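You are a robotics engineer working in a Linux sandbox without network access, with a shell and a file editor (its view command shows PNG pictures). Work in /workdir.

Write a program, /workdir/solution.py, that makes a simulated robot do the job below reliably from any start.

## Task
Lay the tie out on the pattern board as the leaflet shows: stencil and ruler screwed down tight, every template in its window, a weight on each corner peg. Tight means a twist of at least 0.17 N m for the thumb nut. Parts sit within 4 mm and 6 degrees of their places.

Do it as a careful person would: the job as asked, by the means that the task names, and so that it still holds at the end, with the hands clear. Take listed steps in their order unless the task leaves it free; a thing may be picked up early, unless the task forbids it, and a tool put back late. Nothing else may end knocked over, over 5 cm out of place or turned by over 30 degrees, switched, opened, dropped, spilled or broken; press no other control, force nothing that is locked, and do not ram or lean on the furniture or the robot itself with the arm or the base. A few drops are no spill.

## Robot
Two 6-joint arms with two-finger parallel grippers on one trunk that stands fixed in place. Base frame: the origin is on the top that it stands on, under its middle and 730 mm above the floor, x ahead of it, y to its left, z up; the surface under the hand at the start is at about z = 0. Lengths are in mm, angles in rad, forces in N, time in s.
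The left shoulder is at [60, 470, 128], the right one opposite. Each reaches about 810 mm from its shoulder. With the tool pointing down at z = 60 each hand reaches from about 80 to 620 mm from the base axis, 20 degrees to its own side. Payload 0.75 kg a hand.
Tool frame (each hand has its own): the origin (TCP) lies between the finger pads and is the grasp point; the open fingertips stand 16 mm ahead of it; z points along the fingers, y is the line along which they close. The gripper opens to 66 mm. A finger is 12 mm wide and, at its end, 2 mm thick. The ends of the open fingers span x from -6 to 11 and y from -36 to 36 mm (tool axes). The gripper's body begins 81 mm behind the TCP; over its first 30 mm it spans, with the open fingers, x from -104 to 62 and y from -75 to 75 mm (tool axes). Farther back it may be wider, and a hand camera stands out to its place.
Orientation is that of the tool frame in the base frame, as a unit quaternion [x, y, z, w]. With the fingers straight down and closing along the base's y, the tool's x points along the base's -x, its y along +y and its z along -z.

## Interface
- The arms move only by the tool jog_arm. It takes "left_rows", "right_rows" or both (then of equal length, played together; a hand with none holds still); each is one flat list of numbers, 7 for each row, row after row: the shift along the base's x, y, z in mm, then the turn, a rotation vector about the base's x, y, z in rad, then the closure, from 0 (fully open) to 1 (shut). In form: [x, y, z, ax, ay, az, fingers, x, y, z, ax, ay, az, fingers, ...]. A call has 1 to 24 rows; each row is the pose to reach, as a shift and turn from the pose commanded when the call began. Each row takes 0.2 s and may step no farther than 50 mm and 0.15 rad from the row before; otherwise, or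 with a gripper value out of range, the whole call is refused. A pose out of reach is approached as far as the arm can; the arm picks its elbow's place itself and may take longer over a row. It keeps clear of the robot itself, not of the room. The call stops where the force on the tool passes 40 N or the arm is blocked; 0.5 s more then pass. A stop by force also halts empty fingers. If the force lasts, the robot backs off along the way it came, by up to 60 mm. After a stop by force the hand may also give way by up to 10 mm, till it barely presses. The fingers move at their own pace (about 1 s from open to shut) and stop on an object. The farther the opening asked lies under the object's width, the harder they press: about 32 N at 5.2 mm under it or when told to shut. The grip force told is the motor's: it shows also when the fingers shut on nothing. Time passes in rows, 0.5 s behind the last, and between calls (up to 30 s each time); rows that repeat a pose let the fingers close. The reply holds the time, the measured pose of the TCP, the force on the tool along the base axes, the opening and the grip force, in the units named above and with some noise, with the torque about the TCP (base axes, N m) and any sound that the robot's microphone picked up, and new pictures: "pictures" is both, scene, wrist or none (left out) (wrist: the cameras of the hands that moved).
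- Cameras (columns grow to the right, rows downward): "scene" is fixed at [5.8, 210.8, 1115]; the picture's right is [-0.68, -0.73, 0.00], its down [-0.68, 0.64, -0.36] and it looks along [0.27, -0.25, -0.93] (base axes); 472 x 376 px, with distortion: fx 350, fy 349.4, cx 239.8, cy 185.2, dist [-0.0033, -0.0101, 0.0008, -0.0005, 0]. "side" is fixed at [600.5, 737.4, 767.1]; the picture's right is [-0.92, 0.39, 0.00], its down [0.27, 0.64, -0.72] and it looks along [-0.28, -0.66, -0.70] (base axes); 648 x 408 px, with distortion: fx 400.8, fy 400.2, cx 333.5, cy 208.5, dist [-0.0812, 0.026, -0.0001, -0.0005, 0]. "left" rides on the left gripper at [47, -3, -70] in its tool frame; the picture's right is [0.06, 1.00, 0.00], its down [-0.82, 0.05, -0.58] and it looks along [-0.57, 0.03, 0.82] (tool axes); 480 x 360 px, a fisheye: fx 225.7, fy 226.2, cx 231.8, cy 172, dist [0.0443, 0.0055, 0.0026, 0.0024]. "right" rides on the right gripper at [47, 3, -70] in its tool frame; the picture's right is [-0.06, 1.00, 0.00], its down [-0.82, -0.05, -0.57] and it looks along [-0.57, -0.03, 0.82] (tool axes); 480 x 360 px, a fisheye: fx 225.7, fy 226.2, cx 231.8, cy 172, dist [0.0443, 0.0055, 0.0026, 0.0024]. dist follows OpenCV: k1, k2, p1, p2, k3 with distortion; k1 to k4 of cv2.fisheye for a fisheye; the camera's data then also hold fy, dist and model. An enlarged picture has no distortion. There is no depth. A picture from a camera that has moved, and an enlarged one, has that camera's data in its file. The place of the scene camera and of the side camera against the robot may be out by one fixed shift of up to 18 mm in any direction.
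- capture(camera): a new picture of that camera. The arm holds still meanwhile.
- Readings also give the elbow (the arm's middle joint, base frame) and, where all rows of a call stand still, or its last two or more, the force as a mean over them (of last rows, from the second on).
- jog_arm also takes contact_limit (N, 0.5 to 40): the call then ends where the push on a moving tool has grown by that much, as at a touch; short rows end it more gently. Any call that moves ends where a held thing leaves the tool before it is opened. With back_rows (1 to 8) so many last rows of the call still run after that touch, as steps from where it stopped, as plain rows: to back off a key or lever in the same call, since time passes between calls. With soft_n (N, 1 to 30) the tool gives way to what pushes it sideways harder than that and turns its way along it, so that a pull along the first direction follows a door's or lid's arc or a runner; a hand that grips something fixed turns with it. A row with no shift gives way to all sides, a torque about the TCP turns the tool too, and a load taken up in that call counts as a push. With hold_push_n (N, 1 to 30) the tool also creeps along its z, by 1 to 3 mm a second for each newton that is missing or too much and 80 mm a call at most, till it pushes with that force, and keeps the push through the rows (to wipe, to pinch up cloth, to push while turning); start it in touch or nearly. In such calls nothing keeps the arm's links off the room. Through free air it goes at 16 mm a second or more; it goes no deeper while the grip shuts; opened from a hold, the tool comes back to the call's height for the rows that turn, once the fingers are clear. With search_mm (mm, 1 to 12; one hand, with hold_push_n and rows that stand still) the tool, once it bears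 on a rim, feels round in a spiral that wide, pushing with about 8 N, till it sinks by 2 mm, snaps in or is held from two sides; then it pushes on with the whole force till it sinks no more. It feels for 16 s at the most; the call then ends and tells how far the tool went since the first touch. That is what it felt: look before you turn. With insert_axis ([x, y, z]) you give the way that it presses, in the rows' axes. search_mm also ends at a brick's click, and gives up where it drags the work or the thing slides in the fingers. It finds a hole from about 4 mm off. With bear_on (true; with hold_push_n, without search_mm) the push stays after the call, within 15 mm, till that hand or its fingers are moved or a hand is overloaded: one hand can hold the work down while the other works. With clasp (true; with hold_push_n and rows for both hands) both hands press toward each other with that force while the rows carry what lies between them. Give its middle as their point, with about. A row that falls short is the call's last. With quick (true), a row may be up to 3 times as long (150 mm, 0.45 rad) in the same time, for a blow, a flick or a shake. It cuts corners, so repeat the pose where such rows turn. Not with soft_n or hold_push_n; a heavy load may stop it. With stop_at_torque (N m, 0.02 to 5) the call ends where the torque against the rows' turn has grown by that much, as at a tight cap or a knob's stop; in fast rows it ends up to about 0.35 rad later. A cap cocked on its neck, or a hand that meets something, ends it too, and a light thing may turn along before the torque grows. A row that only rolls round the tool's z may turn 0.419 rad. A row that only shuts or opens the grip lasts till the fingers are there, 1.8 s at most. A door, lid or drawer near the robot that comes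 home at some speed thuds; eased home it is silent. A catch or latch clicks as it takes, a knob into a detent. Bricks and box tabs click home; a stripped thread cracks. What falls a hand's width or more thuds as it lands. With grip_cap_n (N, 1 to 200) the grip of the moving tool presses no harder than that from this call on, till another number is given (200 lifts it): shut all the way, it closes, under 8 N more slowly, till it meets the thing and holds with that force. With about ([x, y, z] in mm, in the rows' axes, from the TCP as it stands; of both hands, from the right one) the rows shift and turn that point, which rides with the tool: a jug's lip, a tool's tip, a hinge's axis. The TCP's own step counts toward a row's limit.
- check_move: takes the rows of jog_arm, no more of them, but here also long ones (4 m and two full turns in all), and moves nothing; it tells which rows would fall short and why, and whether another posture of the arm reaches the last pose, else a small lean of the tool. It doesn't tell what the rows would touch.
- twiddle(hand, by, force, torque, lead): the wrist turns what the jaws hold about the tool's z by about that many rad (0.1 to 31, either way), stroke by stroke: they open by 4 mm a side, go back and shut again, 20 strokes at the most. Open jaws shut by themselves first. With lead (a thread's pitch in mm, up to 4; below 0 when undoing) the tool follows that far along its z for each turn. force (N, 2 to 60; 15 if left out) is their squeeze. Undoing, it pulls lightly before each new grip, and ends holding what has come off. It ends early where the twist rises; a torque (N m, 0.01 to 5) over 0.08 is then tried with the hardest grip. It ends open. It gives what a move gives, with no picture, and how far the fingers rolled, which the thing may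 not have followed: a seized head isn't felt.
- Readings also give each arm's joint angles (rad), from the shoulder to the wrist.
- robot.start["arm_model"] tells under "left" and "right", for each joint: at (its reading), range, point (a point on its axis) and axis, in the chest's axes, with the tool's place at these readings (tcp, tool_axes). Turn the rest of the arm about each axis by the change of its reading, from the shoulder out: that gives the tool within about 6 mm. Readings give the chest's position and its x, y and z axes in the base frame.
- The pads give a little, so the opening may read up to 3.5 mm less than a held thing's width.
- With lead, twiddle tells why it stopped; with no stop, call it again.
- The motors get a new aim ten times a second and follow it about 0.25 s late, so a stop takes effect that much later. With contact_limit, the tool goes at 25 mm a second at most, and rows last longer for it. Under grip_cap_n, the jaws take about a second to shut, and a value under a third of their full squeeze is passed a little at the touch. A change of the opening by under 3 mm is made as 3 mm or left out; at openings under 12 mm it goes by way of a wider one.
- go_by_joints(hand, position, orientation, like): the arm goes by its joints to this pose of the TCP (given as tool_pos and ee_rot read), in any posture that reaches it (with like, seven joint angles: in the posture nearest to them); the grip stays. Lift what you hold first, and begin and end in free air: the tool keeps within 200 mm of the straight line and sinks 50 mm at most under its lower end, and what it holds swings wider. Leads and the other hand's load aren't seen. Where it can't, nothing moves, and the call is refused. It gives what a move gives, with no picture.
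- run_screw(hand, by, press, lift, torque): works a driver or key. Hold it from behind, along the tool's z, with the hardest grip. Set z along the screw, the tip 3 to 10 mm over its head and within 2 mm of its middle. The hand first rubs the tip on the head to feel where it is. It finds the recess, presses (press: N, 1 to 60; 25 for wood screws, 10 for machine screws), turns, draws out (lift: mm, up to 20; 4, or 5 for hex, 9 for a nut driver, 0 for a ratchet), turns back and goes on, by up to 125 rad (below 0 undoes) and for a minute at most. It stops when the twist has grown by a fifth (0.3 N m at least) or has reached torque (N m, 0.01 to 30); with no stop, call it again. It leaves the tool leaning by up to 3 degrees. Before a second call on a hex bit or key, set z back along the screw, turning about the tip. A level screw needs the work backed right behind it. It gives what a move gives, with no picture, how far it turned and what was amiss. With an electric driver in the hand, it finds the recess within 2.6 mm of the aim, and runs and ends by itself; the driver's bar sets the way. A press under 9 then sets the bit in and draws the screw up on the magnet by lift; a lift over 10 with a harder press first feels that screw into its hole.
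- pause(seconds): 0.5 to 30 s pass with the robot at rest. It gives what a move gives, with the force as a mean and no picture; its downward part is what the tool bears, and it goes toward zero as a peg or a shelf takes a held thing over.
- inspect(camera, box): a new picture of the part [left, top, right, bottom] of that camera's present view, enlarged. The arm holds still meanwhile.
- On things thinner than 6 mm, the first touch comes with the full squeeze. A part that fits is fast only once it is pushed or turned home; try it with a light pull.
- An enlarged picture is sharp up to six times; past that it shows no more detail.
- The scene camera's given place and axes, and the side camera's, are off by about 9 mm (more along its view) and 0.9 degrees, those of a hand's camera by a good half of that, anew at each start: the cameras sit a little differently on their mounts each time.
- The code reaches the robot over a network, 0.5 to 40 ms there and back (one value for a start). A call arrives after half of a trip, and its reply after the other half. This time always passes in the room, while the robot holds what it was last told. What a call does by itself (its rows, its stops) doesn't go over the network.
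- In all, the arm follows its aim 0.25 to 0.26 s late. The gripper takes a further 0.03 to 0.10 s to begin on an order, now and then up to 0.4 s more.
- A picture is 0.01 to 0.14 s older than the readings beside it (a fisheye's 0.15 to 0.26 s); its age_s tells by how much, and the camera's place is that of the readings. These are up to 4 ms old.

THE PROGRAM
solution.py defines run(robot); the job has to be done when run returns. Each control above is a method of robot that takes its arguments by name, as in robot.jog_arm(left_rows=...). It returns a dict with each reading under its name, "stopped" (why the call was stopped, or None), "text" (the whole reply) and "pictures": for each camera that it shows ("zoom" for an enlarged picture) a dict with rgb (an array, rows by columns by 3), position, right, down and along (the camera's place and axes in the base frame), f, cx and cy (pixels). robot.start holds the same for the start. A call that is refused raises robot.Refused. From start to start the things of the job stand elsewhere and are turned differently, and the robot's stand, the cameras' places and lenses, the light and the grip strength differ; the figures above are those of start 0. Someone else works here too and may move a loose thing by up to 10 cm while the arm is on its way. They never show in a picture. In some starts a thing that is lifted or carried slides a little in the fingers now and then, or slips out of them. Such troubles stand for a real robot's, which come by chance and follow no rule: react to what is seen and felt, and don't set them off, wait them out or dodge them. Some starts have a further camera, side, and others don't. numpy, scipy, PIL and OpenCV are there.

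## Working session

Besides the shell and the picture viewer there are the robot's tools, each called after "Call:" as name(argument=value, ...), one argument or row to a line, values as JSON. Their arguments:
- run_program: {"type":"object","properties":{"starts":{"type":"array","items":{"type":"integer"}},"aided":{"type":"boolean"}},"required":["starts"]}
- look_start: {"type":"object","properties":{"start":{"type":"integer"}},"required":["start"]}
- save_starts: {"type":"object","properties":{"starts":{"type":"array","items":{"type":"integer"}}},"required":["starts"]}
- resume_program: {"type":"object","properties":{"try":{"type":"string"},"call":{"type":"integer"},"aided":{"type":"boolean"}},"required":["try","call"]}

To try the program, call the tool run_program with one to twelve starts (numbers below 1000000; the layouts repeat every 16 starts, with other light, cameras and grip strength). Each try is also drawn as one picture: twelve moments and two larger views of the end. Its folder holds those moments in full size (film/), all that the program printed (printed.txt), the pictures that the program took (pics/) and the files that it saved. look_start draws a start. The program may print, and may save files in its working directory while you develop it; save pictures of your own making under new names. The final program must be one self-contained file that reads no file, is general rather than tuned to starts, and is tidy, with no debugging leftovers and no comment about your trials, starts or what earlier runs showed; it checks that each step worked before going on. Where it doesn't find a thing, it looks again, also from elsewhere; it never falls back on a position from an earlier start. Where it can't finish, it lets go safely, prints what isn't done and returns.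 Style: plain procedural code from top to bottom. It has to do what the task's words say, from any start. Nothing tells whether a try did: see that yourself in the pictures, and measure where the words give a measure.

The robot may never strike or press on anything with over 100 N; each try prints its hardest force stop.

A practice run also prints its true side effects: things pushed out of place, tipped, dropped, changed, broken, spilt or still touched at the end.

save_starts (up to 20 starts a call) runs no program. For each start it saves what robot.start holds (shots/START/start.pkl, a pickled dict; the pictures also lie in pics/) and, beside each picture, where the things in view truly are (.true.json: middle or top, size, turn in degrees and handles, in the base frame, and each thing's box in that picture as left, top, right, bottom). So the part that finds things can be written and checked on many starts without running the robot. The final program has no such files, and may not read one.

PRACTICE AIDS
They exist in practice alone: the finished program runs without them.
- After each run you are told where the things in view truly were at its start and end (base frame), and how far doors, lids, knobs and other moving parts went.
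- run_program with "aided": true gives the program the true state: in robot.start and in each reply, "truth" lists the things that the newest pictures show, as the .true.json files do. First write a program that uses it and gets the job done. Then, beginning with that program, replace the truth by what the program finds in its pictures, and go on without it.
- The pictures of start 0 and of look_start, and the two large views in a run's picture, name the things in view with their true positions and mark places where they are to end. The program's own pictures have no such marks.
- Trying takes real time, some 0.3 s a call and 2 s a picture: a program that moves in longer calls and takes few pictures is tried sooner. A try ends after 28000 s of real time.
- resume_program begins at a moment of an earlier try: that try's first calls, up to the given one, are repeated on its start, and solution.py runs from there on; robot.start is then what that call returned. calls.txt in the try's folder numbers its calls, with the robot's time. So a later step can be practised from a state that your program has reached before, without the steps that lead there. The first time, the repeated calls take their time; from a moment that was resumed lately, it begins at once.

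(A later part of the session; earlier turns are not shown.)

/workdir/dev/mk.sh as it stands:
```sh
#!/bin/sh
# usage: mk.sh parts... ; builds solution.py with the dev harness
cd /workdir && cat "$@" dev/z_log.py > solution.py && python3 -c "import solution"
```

Call:
run_program(
  starts=[0,7,2,14],
  aided=true,
)

```text
start 0: the program ran to its end; ended at 1241 s after 872 calls; force stops 0; side effects: none; picture: runs/024_start0/film.png
truly, at the start (base frame, mm): pattern board middle [395.0, -10.0, 28.0], turned -90.0 degrees; tie stencil middle [427.0, 365.0, 21.0], turned -124.0 degrees; guide ruler middle [230.0, -10.0, 20.0], turned -90.0 degrees; knot template middle [510.0, -437.0, 21.0], turned -137.0 degrees; upper blade template middle [452.0, -275.0, 21.0], turned -176.0 degrees; middle blade template middle [303.0, -459.0, 19.0], turned 18.0 degrees; lower blade template middle [310.0, -260.0, 21.0], turned -100.0 degrees; tip template middle [408.0, -424.0, 21.0], turned -114.0 degrees; collar template middle [474.0, -335.0, 21.0], turned -110.0 degrees; collar template middle [391.0, -265.0, 21.0], turned -75.0 degrees; pattern weight middle [228.0, 175.0, 20.0], turned -90.0 degrees; pattern weight middle [228.0, -195.0, 20.0], turned -90.0 degrees; pattern weight middle [228.0, -285.0, 20.0], turned -90.0 degrees; pattern weight middle [228.0, -375.0, 20.0], turned -90.0 degrees; thumb nut middle [106.0, 351.0, 8.0], turned -86.0 degrees; thumb nut middle [212.0, 418.0, 17.0], turned -103.0 degrees
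truly, at the end (base frame, mm): pattern board middle [394.0, -10.0, 28.0], turned -90.0 degrees; tie stencil middle [394.0, -10.0, 37.0], turned -90.0 degrees; guide ruler middle [332.0, -9.0, 31.0], turned -90.0 degrees; knot template middle [416.0, 73.0, 37.0], turned -89.0 degrees; upper blade template middle [417.0, 29.0, 37.0], turned -90.0 degrees; middle blade template middle [418.0, -8.0, 37.0], turned -89.0 degrees; lower blade template middle [418.0, -46.0, 37.0], turned -89.0 degrees; tip template middle [416.0, -82.0, 37.0], turned -89.0 degrees; collar template middle [379.0, 71.0, 37.0], turned -90.0 degrees; collar template middle [452.0, 72.0, 37.0], turned -89.0 degrees; pattern weight middle [468.0, 147.0, 28.0], turned -95.0 degrees; pattern weight middle [469.0, -168.0, 28.0], turned -53.0 degrees; pattern weight middle [319.0, 149.0, 28.0], turned 173.0 degrees; pattern weight middle [320.0, -169.0, 28.0], turned -68.0 degrees; thumb nut middle [331.0, 85.0, 41.0], turned -24.0 degrees; thumb nut middle [331.0, -105.0, 41.0], turned -57.0 degrees
 16.6 ] [0.78 0.36 3.59] 0.09
[764] at grip [0.64 0.93 0.09 0.05]
[765] closed 48.6 [0.53 1.03 0.19 0.28]
[771] hold 0.86 112 0.58 [ 0.37 -0.09 -0.04] [ 0.04 -0.01 -0.21]
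[771] sighted board 0.9 172 [ 0.74 -0.4  -0.53] [-0.04 -0.06 -0.03]
[775] tap 1 [ 1.44  0.86 16.94 -0.12  0.2   0.18] [-0.86 -0.4   6.84]
[776] down [-0.01  0.96  1.46]
[782] sighted board 0.85 253 [-0.14  0.    0.21] [-0.04  0.01  0.03]
[782] verify weight True 0.51 0.94 82 0.51 [-0.87  0.13  0.05] [-0.05  0.01  0.33]
checkpoint p13 782
[782] INSTALL weight right 0.51 True 50 0.0
[786] locate weight 0.73 89 0.51 [ 220.39 -283.73   16.76] [-0.18  1.27 -0.19] 0.07
[788] at grip [0.81 1.   0.18 0.17]
[789] closed 48.6 [0.96 0.07 0.18 0.25]
[794] hold 0.62 81 0.4 [ 0.19 -0.41 -0.11] [ 0.09 -0.06  1.01]
[796] set down [ 0.52 -0.07 -0.56]
[799] INSTALL weight left 0.21 False 50 0.0
[808] locate weight 0.72 91 0.43 [141.15  -0.71   0.15] [ 0.63 -0.77  0.63] 0.04
[811] at grip [1.2  0.77 0.11 0.27]
[812] closed 48.6 [0.69 0.93 0.15 0.47]
[818] hold 0.67 88 0.42 [-0.95 -0.87  0.05] [ 0.01  0.05 -0.09]
[818] sighted board 0.82 92 [-1.13  0.77 -1.17] [-0.18  0.23 -0.21]
[823] tap 2 [ 0.64  0.64 15.42 -0.34 -0.36 -0.06] [ 0.27 -0.21  8.53]
[824] down [ 0.15 -0.93  0.7 ]
[830] sighted board 0.85 140 [-0.08  0.25 -0.23] [-0.16  0.04 -0.04]
[830] verify weight False 0.45 0.91 80 0.67 [0.55 0.15 1.74] [ 0.57  0.08 -0.9 ]
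checkpoint p14 830
[830] INSTALL weight right 0.04 False 50 0.0
[835] locate weight 0.75 91 0.49 [ 219.95 -374.06   17.01] [0.2  1.07 0.15] 0.07
[838] at grip [0.1  0.14 0.33 0.72]
[839] closed 48.5 [1.41 0.33 0.23 0.99]
  [840] STOPPED stopped in row 5 (right hand): the held thing left the tool; the commanded pose is now the measured one
[840] DROPPED weight [ 222.51 -374.53   59.2 ]
[844] spot weight [ 220.62 -375.41   14.  ] 0.8 95 0.53 0.05 [ 219.68 -375.31   17.01]
[844] INSTALL weight right 0.04 False 50 0.0
[848] locate weight 0.75 92 0.53 [ 219.55 -374.93   16.86] [-0.13  0.38 -0.16] 0.05
[850] at grip [0.8  0.35 0.41 0.22]
[851] closed 48.6 [0.68 0.03 0.51 0.16]
[857] hold 0.82 108 0.54 [ 0.24 -0.31  0.1 ] [-0.03 -0.02 -0.5 ]
[857] sighted board 0.79 97 [ 0.69 -1.08 -0.3 ] [0.05 0.05 0.38]
[860] tap 1 [ 0.72  0.48 15.37 -0.09  0.24  0.18] [-0.16 -0.68  9.26]
[861] down [ 0.24 -0.49  0.86]
[867] sighted board 0.85 142 [ 0.18 -0.08 -0.09] [-0.08  0.02 -0.01]
[867] verify weight True 0.58 0.98 86 0.58 [ 0.35 -0.51  0.1 ] [-0.04 -0.04  0.24]
checkpoint end 867
The tie is laid out.

start 7: the program ran to its end; ended at 1995 s after 1643 calls; force stops 0; side effects: none; picture: runs/024_start7/film.png
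truly, at the start (base frame, mm): pattern board middle [395.0, 40.0, 28.0], turned -90.0 degrees; tie stencil middle [385.0, 412.0, 21.0], turned 14.0 degrees; guide ruler middle [230.0, 40.0, 20.0], turned -90.0 degrees; knot template middle [391.0, -287.0, 21.0], turned -70.0 degrees; upper blade template middle [469.0, -212.0, 21.0], turned -105.0 degrees; middle blade template middle [327.0, -411.0, 18.0], turned 121.0 degrees; lower blade template middle [311.0, -233.0, 21.0], turned -153.0 degrees; tip template middle [441.0, -369.0, 21.0], turned -85.0 degrees; collar template middle [488.0, -277.0, 21.0], turned 95.0 degrees; collar template middle [391.0, -215.0, 21.0], turned -75.0 degrees; pattern weight middle [228.0, 225.0, 20.0], turned -90.0 degrees; pattern weight middle [228.0, -145.0, 20.0], turned -90.0 degrees; pattern weight middle [228.0, -235.0, 20.0], turned -90.0 degrees; pattern weight middle [228.0, -325.0, 20.0], turned -90.0 degrees; thumb nut middle [120.0, 219.0, 8.0], turned 52.0 degrees; thumb nut middle [170.0, 353.0, 12.0], turned 85.0 degrees
truly, at the end (base frame, mm): pattern board middle [394.0, 39.0, 28.0], turned -90.0 degrees; tie stencil middle [394.0, 39.0, 37.0], turned -90.0 degrees; guide ruler middle [331.0, 38.0, 31.0], turned 90.0 degrees; knot template middle [416.0, 119.0, 37.0], turned -90.0 degrees; upper blade template middle [418.0, 78.0, 37.0], turned -90.0 degrees; middle blade template middle [417.0, 40.0, 37.0], turned -90.0 degrees; lower blade template middle [418.0, 0.0, 39.0], turned -90.0 degrees; tip template middle [416.0, -34.0, 39.0], turned -90.0 degrees; collar template middle [379.0, 120.0, 37.0], turned -90.0 degrees; collar template middle [453.0, 120.0, 37.0], turned -90.0 degrees; pattern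 weight middle [470.0, 196.0, 28.0], turned -120.0 degrees; pattern weight middle [470.0, -119.0, 28.0], turned -49.0 degrees; pattern weight middle [319.0, 197.0, 28.0], turned 170.0 degrees; pattern weight middle [228.0, -325.0, 20.0], turned -90.0 degrees; thumb nut middle [331.0, 134.0, 41.0], turned 14.0 degrees; thumb nut middle [331.0, -56.0, 41.0], turned -140.0 degrees
   -0.04]
[1557] verify weight True 0.48 0.83 74 0.48 [ 0.27 -1.01  0.14] [-0.03  0.   -0.36]
checkpoint p14 1557
[1557] INSTALL weight right 0.0 False 50 0.0
[1563] locate weight 0.58 71 0.49 [ 223.09 -328.19   16.59] [-1.67  0.34 -0.31] 0.03
[1567] spot weight [ 223.66 -327.78   14.  ] 0.63 75 0.5 0.02 [ 223.36 -328.63   16.65]
[1567] INSTALL weight right 0.0 False 50 0.0
[1570] locate weight 0.56 68 0.48 [ 222.98 -328.27   16.61] [-0.38  0.36 -0.04] 0.04
[1574] spot weight [ 223.7  -328.36   14.  ] 0.66 78 0.53 0.02 [ 223.08 -328.38   16.71]
[1574] INSTALL weight right 0.0 False 50 0.0
[1577] locate weight 0.57 69 0.45 [ 222.84 -328.39   16.57] [-0.24 -0.01 -0.14] 0.03
[1581] spot weight [ 223.16 -327.98   14.  ] 0.65 77 0.51 0.02 [ 223.17 -328.36   16.71]
[1581] INSTALL weight right 0.0 False 50 0.0
[1584] locate weight 0.54 66 0.47 [ 223.04 -328.04   16.66] [-0.13  0.32 -0.06] 0.04
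[1588] spot weight [ 225.22 -327.66   14.  ] 0.63 75 0.49 0.03 [ 223.28 -328.69   16.68]
[1588] INSTALL weight right 0.0 False 50 0.0
[1591] locate weight 0.55 67 0.46 [ 222.91 -328.51   16.61] [-0.37  0.19 -0.07] 0.03
[1595] spot weight [ 222.97 -327.67   14.  ] 0.63 75 0.51 0.02 [ 223.09 -328.33   16.72]
[1595] INSTALL weight right 0.0 False 50 0.0
[1598] locate weight 0.57 69 0.48 [ 223.06 -328.21   16.58] [-0.03  0.12 -0.14] 0.04
[1602] spot weight [ 224.02 -328.64   14.  ] 0.6 71 0.51 0.03 [ 223.06 -328.3    16.72]
[1606] spot weight [ 223.55 -328.76   14.  ] 0.82 93 0.61 0.02 [ 223.45 -328.21   16.82]
[1606] INSTALL weight right 0.0 False 50 0.0
[1610] locate weight 0.57 70 0.48 [ 222.8  -328.4    16.61] [-0.66 -0.19 -0.21] 0.03
[1614] spot weight [ 223.94 -327.97   14.  ] 0.64 76 0.51 0.02 [ 223.03 -328.22   16.69]
[1614] INSTALL weight right 0.0 False 50 0.0
[1617] locate weight 0.55 67 0.47 [ 222.83 -328.38   16.6 ] [-0.2  -0.16 -0.09] 0.04
[1621] spot weight [ 223.41 -328.69   14.  ] 0.62 74 0.51 0.03 [ 223.25 -328.53   16.68]
[1621] INSTALL weight right 0.0 False 50 0.0
[1624] locate weight 0.56 68 0.46 [ 222.89 -328.29   16.6 ] [-0.35  0.24 -0.08] 0.04
[1628] spot weight [ 225.2  -327.14   14.  ] 0.62 74 0.5 0.02 [ 223.27 -328.36   16.7 ]
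[1628] INSTALL weight right 0.0 False 50 0.0
[1631] locate weight 0.56 67 0.48 [ 223.   -328.32   16.6 ] [-0.27  0.04 -0.1 ] 0.05
[1635] spot weight [ 223.29 -327.14   14.  ] 0.58 69 0.48 0.01 [ 222.84 -328.41   16.67]
[1639] spot weight [ 224.78 -328.81   14.  ] 0.81 91 0.62 0.01 [ 223.43 -328.47   16.83]
Not in place: weight

start 2: the program ran to its end; ended at 392 s after 282 calls; force stops 0; side effects: none; picture: runs/024_start2/film.png
truly, at the start (base frame, mm): pattern board middle [395.0, -10.0, 28.0], turned -90.0 degrees; tie stencil middle [334.0, 358.0, 21.0], turned -82.0 degrees; guide ruler middle [230.0, -10.0, 20.0], turned -90.0 degrees; knot template middle [391.0, -337.0, 21.0], turned -70.0 degrees; upper blade template middle [483.0, -268.0, 21.0], turned -110.0 degrees; middle blade template middle [306.0, -381.0, 21.0], turned 81.0 degrees; lower blade template middle [310.0, -260.0, 21.0], turned -100.0 degrees; tip template middle [402.0, -426.0, 21.0], turned 146.0 degrees; collar template middle [474.0, -335.0, 21.0], turned -110.0 degrees; collar template middle [498.0, -424.0, 21.0], turned -149.0 degrees; pattern weight middle [228.0, 175.0, 20.0], turned -90.0 degrees; pattern weight middle [228.0, -195.0, 20.0], turned -90.0 degrees; pattern weight middle [228.0, -285.0, 20.0], turned -90.0 degrees; pattern weight middle [228.0, -375.0, 20.0], turned -90.0 degrees; thumb nut middle [177.0, 364.0, 11.0], turned -17.0 degrees; thumb nut middle [133.0, 351.0, 8.0], turned -48.0 degrees
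truly, at the end (base frame, mm): pattern board middle [395.0, -10.0, 28.0], turned -90.0 degrees; tie stencil middle [395.0, -10.0, 37.0], turned -90.0 degrees; guide ruler middle [331.0, -9.0, 32.0], turned -90.0 degrees; knot template middle [391.0, -337.0, 21.0], turned -70.0 degrees; upper blade template middle [483.0, -268.0, 21.0], turned -110.0 degrees; middle blade template middle [306.0, -381.0, 21.0], turned 81.0 degrees; lower blade template middle [310.0, -260.0, 21.0], turned -100.0 degrees; tip template middle [402.0, -426.0, 21.0], turned 146.0 degrees; collar template middle [474.0, -335.0, 21.0], turned -110.0 degrees; collar template middle [498.0, -424.0, 21.0], turned -149.0 degrees; pattern weight middle [228.0, 175.0, 20.0], turned -90.0 degrees; pattern weight middle [228.0, -195.0, 20.0], turned -90.0 degrees; pattern weight middle [228.0, -285.0, 20.0], turned -90.0 degrees; pattern weight middle [228.0, -375.0, 20.0], turned -90.0 degrees; thumb nut middle [392.0, 278.0, 19.0], turned 15.0 degrees; thumb nut middle [133.0, 351.0, 8.0], turned -48.0 degrees
0.05]
[186] sighted board 0.53 140 [-0.   -0.26  0.42] [ 0.03  0.04 -0.05]
[186] sighted board 0.53 140 [ 0.   -0.26  0.42] [ 0.03  0.04 -0.05]
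[186] verify stencil True 0.54 0.89 247 0.54 [ 0.23 -0.14  0.  ] [-0.03  0.02  0.21]
checkpoint p1 186
[186] INSTALL ruler right 0.0 False 45 0.0
[192] locate ruler 0.94 362 0.83 [229.36  -8.82  16.95] [-0.37  2.14  7.93] 0.01
[197] at grip [0.68 0.05 0.24 0.54]
[198] closed 44.1 [0.38 1.37 0.32 0.38]
[204] hold 0.9 325 0.62 [-0.24 -0.44 -0.09] [-0.03  0.01 -0.05]
[204] sighted board 0.78 124 [-1.08  0.39 -0.32] [ 0.05  0.03 -0.  ]
[209] tap 3 [ 0.31  0.   19.46 -0.4   0.28 -0.33] [-0.6  -1.3  13.59]
[210] down [-0.51 -1.05  3.34]
[215] sighted board 0.78 204 [0.43 0.14 0.5 ] [ 0.02 -0.01 -0.04]
[215] verify ruler True 0.84 0.95 349 0.84 [-0.77  0.2   0.01] [ 0.    0.   -0.06]
checkpoint p2 215
[215] STAND UP left 11.61 53.79 22.92
[221] locate nut 0.81 97 0.5 [180.48 366.31   6.16] [-1.26  0.86 -1.06] 53.69
[223] at grip [0.69 0.78 0.1  0.09]
[224] closed 23.4 [0.46 0.29 0.21 0.05]
[229] hold 0.88 84 0.46 [-0.3   0.27  0.23] [-0.1   0.01 -0.13]
[231] set down [ 0.51 -0.26 -0.59]
[238] spot nut [387.05 279.17  14.  ] 0.82 103 0.46 42.91 [393.89 283.63  14.85]
[238] STAND UP left 4.93 42.91 8.59
[242] locate nut 0.66 53 0.4 [385.91 278.67   9.13] [-7.98 -4.96 -5.72] 0.04
[242] INSTALL nut left 0.0 False 24.7 0.0
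[246] locate nut 0.81 96 0.39 [394.13 283.69  14.15] [8.22 5.02 5.02] 43.1
[246] STAND UP left 4.94 43.1 8.59
[250] locate nut 0.65 52 0.43 [386.13 278.86   9.19] [-8.   -4.83 -4.97] 0.05
[250] INSTALL nut left 0.0 False 24.7 0.0
[254] locate nut 0.83 100 0.41 [394.42 283.67  14.07] [8.29 4.81 4.88] 43.1
[254] STAND UP left 4.94 43.1 8.59
[258] locate nut 0.68 54 0.44 [385.89 278.9    9.09] [-8.53 -4.77 -4.98] 0.02
[258] INSTALL nut left 0.0 False 24.7 0.0
[262] locate nut 0.82 98 0.41 [394.13 283.68  14.  ] [8.24 4.78 4.91] 43.13
[262] STAND UP left 4.95 43.13 8.59
[266] locate nut 0.7 56 0.44 [386.03 278.83   9.19] [-8.1  -4.85 -4.82] 0.04
[266] INSTALL nut left 0.0 False 24.7 0.0
[270] locate nut 0.8 96 0.39 [394.   283.72  14.36] [7.97 4.89 5.18] 43.23
[270] STAND UP left 4.96 43.23 8.59
[274] locate nut 0.59 47 0.41 [386.03 278.85   9.23] [-7.97 -4.87 -5.13] 0.06
[278] spot nut [389.61 280.21  14.  ] 0.69 55 0.35 0.01 [385.61 278.53   9.08]
Not in place: nut, nut, blue template, red template, orange template, purple template, yellow template, teal template, pink template, weight, weight, weight, weight

start 14: the program ran to its end; ended at 1689 s after 1303 calls; force stops 0; side effects: none; picture: runs/024_start14/film.png
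truly, at the start (base frame, mm): pattern board middle [392.0, 20.0, 28.0], turned -89.0 degrees; tie stencil middle [390.0, 432.0, 21.0], turned 158.0 degrees; guide ruler middle [227.0, 16.0, 20.0], turned -89.0 degrees; knot template middle [330.0, -309.0, 21.0], turned -152.0 degrees; upper blade template middle [404.0, -239.0, 21.0], turned -12.0 degrees; middle blade template middle [315.0, -380.0, 21.0], turned -79.0 degrees; lower blade template middle [312.0, -232.0, 21.0], turned -99.0 degrees; tip template middle [451.0, -419.0, 21.0], turned -172.0 degrees; collar template middle [419.0, -310.0, 21.0], turned 145.0 degrees; collar template middle [530.0, -385.0, 17.0], turned 23.0 degrees; pattern weight middle [222.0, 201.0, 20.0], turned -89.0 degrees; pattern weight middle [229.0, -169.0, 20.0], turned -89.0 degrees; pattern weight middle [231.0, -259.0, 20.0], turned -89.0 degrees; pattern weight middle [233.0, -349.0, 20.0], turned -89.0 degrees; thumb nut middle [70.0, 120.0, 8.0], turned 63.0 degrees; thumb nut middle [183.0, 424.0, 17.0], turned -43.0 degrees
truly, at the end (base frame, mm): pattern board middle [392.0, 20.0, 28.0], turned -89.0 degrees; tie stencil middle [393.0, 19.0, 37.0], turned -89.0 degrees; guide ruler middle [329.0, 19.0, 31.0], turned 91.0 degrees; knot template middle [413.0, 102.0, 37.0], turned -89.0 degrees; upper blade template middle [415.0, 61.0, 37.0], turned -89.0 degrees; middle blade template middle [415.0, 22.0, 37.0], turned -89.0 degrees; lower blade template middle [418.0, -17.0, 37.0], turned -89.0 degrees; tip template middle [415.0, -53.0, 37.0], turned -89.0 degrees; collar template middle [377.0, 100.0, 37.0], turned -89.0 degrees; collar template middle [450.0, 101.0, 37.0], turned -89.0 degrees;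 pattern weight middle [464.0, 178.0, 28.0], turned -115.0 degrees; pattern weight middle [470.0, -138.0, 28.0], turned -70.0 degrees; pattern weight middle [315.0, 176.0, 28.0], turned 179.0 degrees; pattern weight middle [321.0, -139.0, 28.0], turned -67.0 degrees; thumb nut middle [327.0, 113.0, 41.0], turned 16.0 degrees; thumb nut middle [331.0, -77.0, 41.0], turned -116.0 degrees
ht 0.73 89 0.45 [138.27  -0.12   0.  ] [-0.37 -0.85  2.08] 0.05
[1209] at grip [0.49 0.63 0.08 0.24]
[1210] closed 48.3 [0.41 0.63 0.08 0.22]
[1216] hold 0.82 106 0.55 [-0.18  0.12  0.07] [-0.   -0.01  0.17]
[1216] sighted board 0.78 99 [-0.77  1.31 -0.05] [ 0.05 -0.04 -0.  ]
[1222] tap 4 [ 0.91 -0.45 16.13  0.22 -0.17  0.01] [ 0.42 -0.01 10.33]
[1223] down [ 1.23 -1.14  1.16]
[1229] sighted board 0.82 133 [-0.35  0.4   0.29] [ 0.03 -0.09 -0.12]
[1229] verify weight True 0.4 0.78 69 0.4 [ 1.4  -1.74  0.3 ] [-0.07 -0.06 -0.44]
checkpoint p14 1229
[1229] INSTALL weight right 0.0 False 50 0.0
[1235] locate weight 0.59 70 0.49 [ 230.37 -348.74   16.45] [-0.81 -0.64 -0.45] 0.02
[1239] spot weight [ 231.25 -347.7    14.  ] 0.66 79 0.54 0.0 [ 230.62 -348.73   16.66]
[1239] INSTALL weight right 0.0 False 50 0.0
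[1242] locate weight 0.59 72 0.49 [ 230.31 -348.81   16.47] [-0.31 -0.08 -0.2 ] 0.04
[1246] spot weight [ 231.46 -347.37   14.  ] 0.61 73 0.51 0.01 [ 230.62 -348.49   16.64]
[1246] INSTALL weight right 0.0 False 50 0.0
[1250] locate weight 0.57 70 0.46 [ 230.59 -348.8    16.47] [-0.03 -0.31 -0.18] 0.03
[1254] spot weight [ 232.88 -347.65   14.  ] 0.84 102 0.64 1.36 [ 230.95 -348.56   15.01]
[1254] INSTALL weight right 0.0 False 50 0.0
[1257] locate weight 0.54 66 0.46 [ 230.36 -348.55   16.47] [-0.59  0.01  1.46] 0.02
[1261] spot weight [ 231.36 -347.56   14.  ] 0.81 99 0.64 1.65 [ 230.74 -348.8    15.04]
[1261] INSTALL weight right 0.0 False 50 0.0
[1264] locate weight 0.57 70 0.47 [ 230.37 -348.97   16.47] [-0.37 -0.16  1.43] 0.03
[1268] spot weight [ 231.31 -348.75   14.  ] 0.86 102 0.66 1.53 [ 230.62 -348.71   15.01]
[1268] INSTALL weight right 0.0 False 50 0.0
[1271] locate weight 0.58 71 0.48 [ 230.4  -348.79   16.49] [-0.23 -0.08  1.47] 0.01
[1275] spot weight [ 232.14 -348.89   14.  ] 0.66 77 0.53 0.0 [ 230.65 -348.97   16.63]
[1275] INSTALL weight right 0.0 False 50 0.0
[1278] locate weight 0.84 102 0.61 [ 230.51 -348.79   14.84] [-0.14  0.18 -1.79] 1.25
[1280] at grip [0.72 0.65 0.03 0.  ]
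[1281] closed 48.8 [0.15 0.24 0.13 0.12]
[1287] hold 0.76 94 0.49 [-0.32  0.05  0.19] [ 0.09  0.02 -0.47]
[1287] sighted board 0.81 97 [ 0.64 -3.14  0.05] [ 0.06 -0.16  0.16]
[1291] tap 2 [-0.69 -0.87 16.46 -0.22 -0.68  0.52] [-0.16  0.58 10.95]
[1292] down [0.79 2.76 0.52]
[1298] sighted board 0.87 159 [0.48 1.66 0.33] [-0.05 -0.04 -0.12]
[1298] verify weight True 0.52 0.9 80 0.52 [ 0.38  0.61 -0.  ] [-0.05 -0.03  0.62]
checkpoint end 1298
The tie is laid out.
```

```bash
cd /workdir; ls; ls dev | head -100; wc -l dev/p*.py dev/z_log.py; cat dev/b.sh
```

```text
dev
pics
runs
shots
solution.py
start0
v
b.sh
c1.py
dv.py
e1.py
e10.py
e11.py
e12.py
e13.py
e14.py
e2.py
e3.py
e4.py
e5.py
e6.py
e7.py
e8.py
e9.py
eng0.py
f1.py
g1.py
g2.pkl
g2.py
g3.py
g4.py
g5.py
g6.py
g7.py
k1.py
k2.py
kin.pkl
mk.sh
mont.py
mounts.pkl
old2_p4.py
old_p1.py
old_p2.py
old_p4.py
old_p5.py
p1_vision.py
p2_arm.py
p3_find.py
p4_handle.py
p5_fit.py
p6_run.py
rp.py
s1.py
s2.py
s3.py
s4.py
t0.py
t30.py
t31.py
t32.py
t33.py
t34.py
t35.py
t36.py
t40.py
t41.py
t42.py
t43.py
t44.py
t45.py
t46.py
t47.py
t48.py
t49.py
t50.py
t51.py
x_lib.py
z_log.py
  549 dev/p1_vision.py
  299 dev/p2_arm.py
  149 dev/p3_find.py
  323 dev/p4_handle.py
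  224 dev/p5_fit.py
   45 dev/p6_run.py
   51 dev/z_log.py
 1640 total
#!/bin/sh
cd /workdir && dev/mk.sh dev/p1_vision.py dev/p2_arm.py dev/p3_find.py dev/p4_handle.py dev/p5_fit.py "$@"
```

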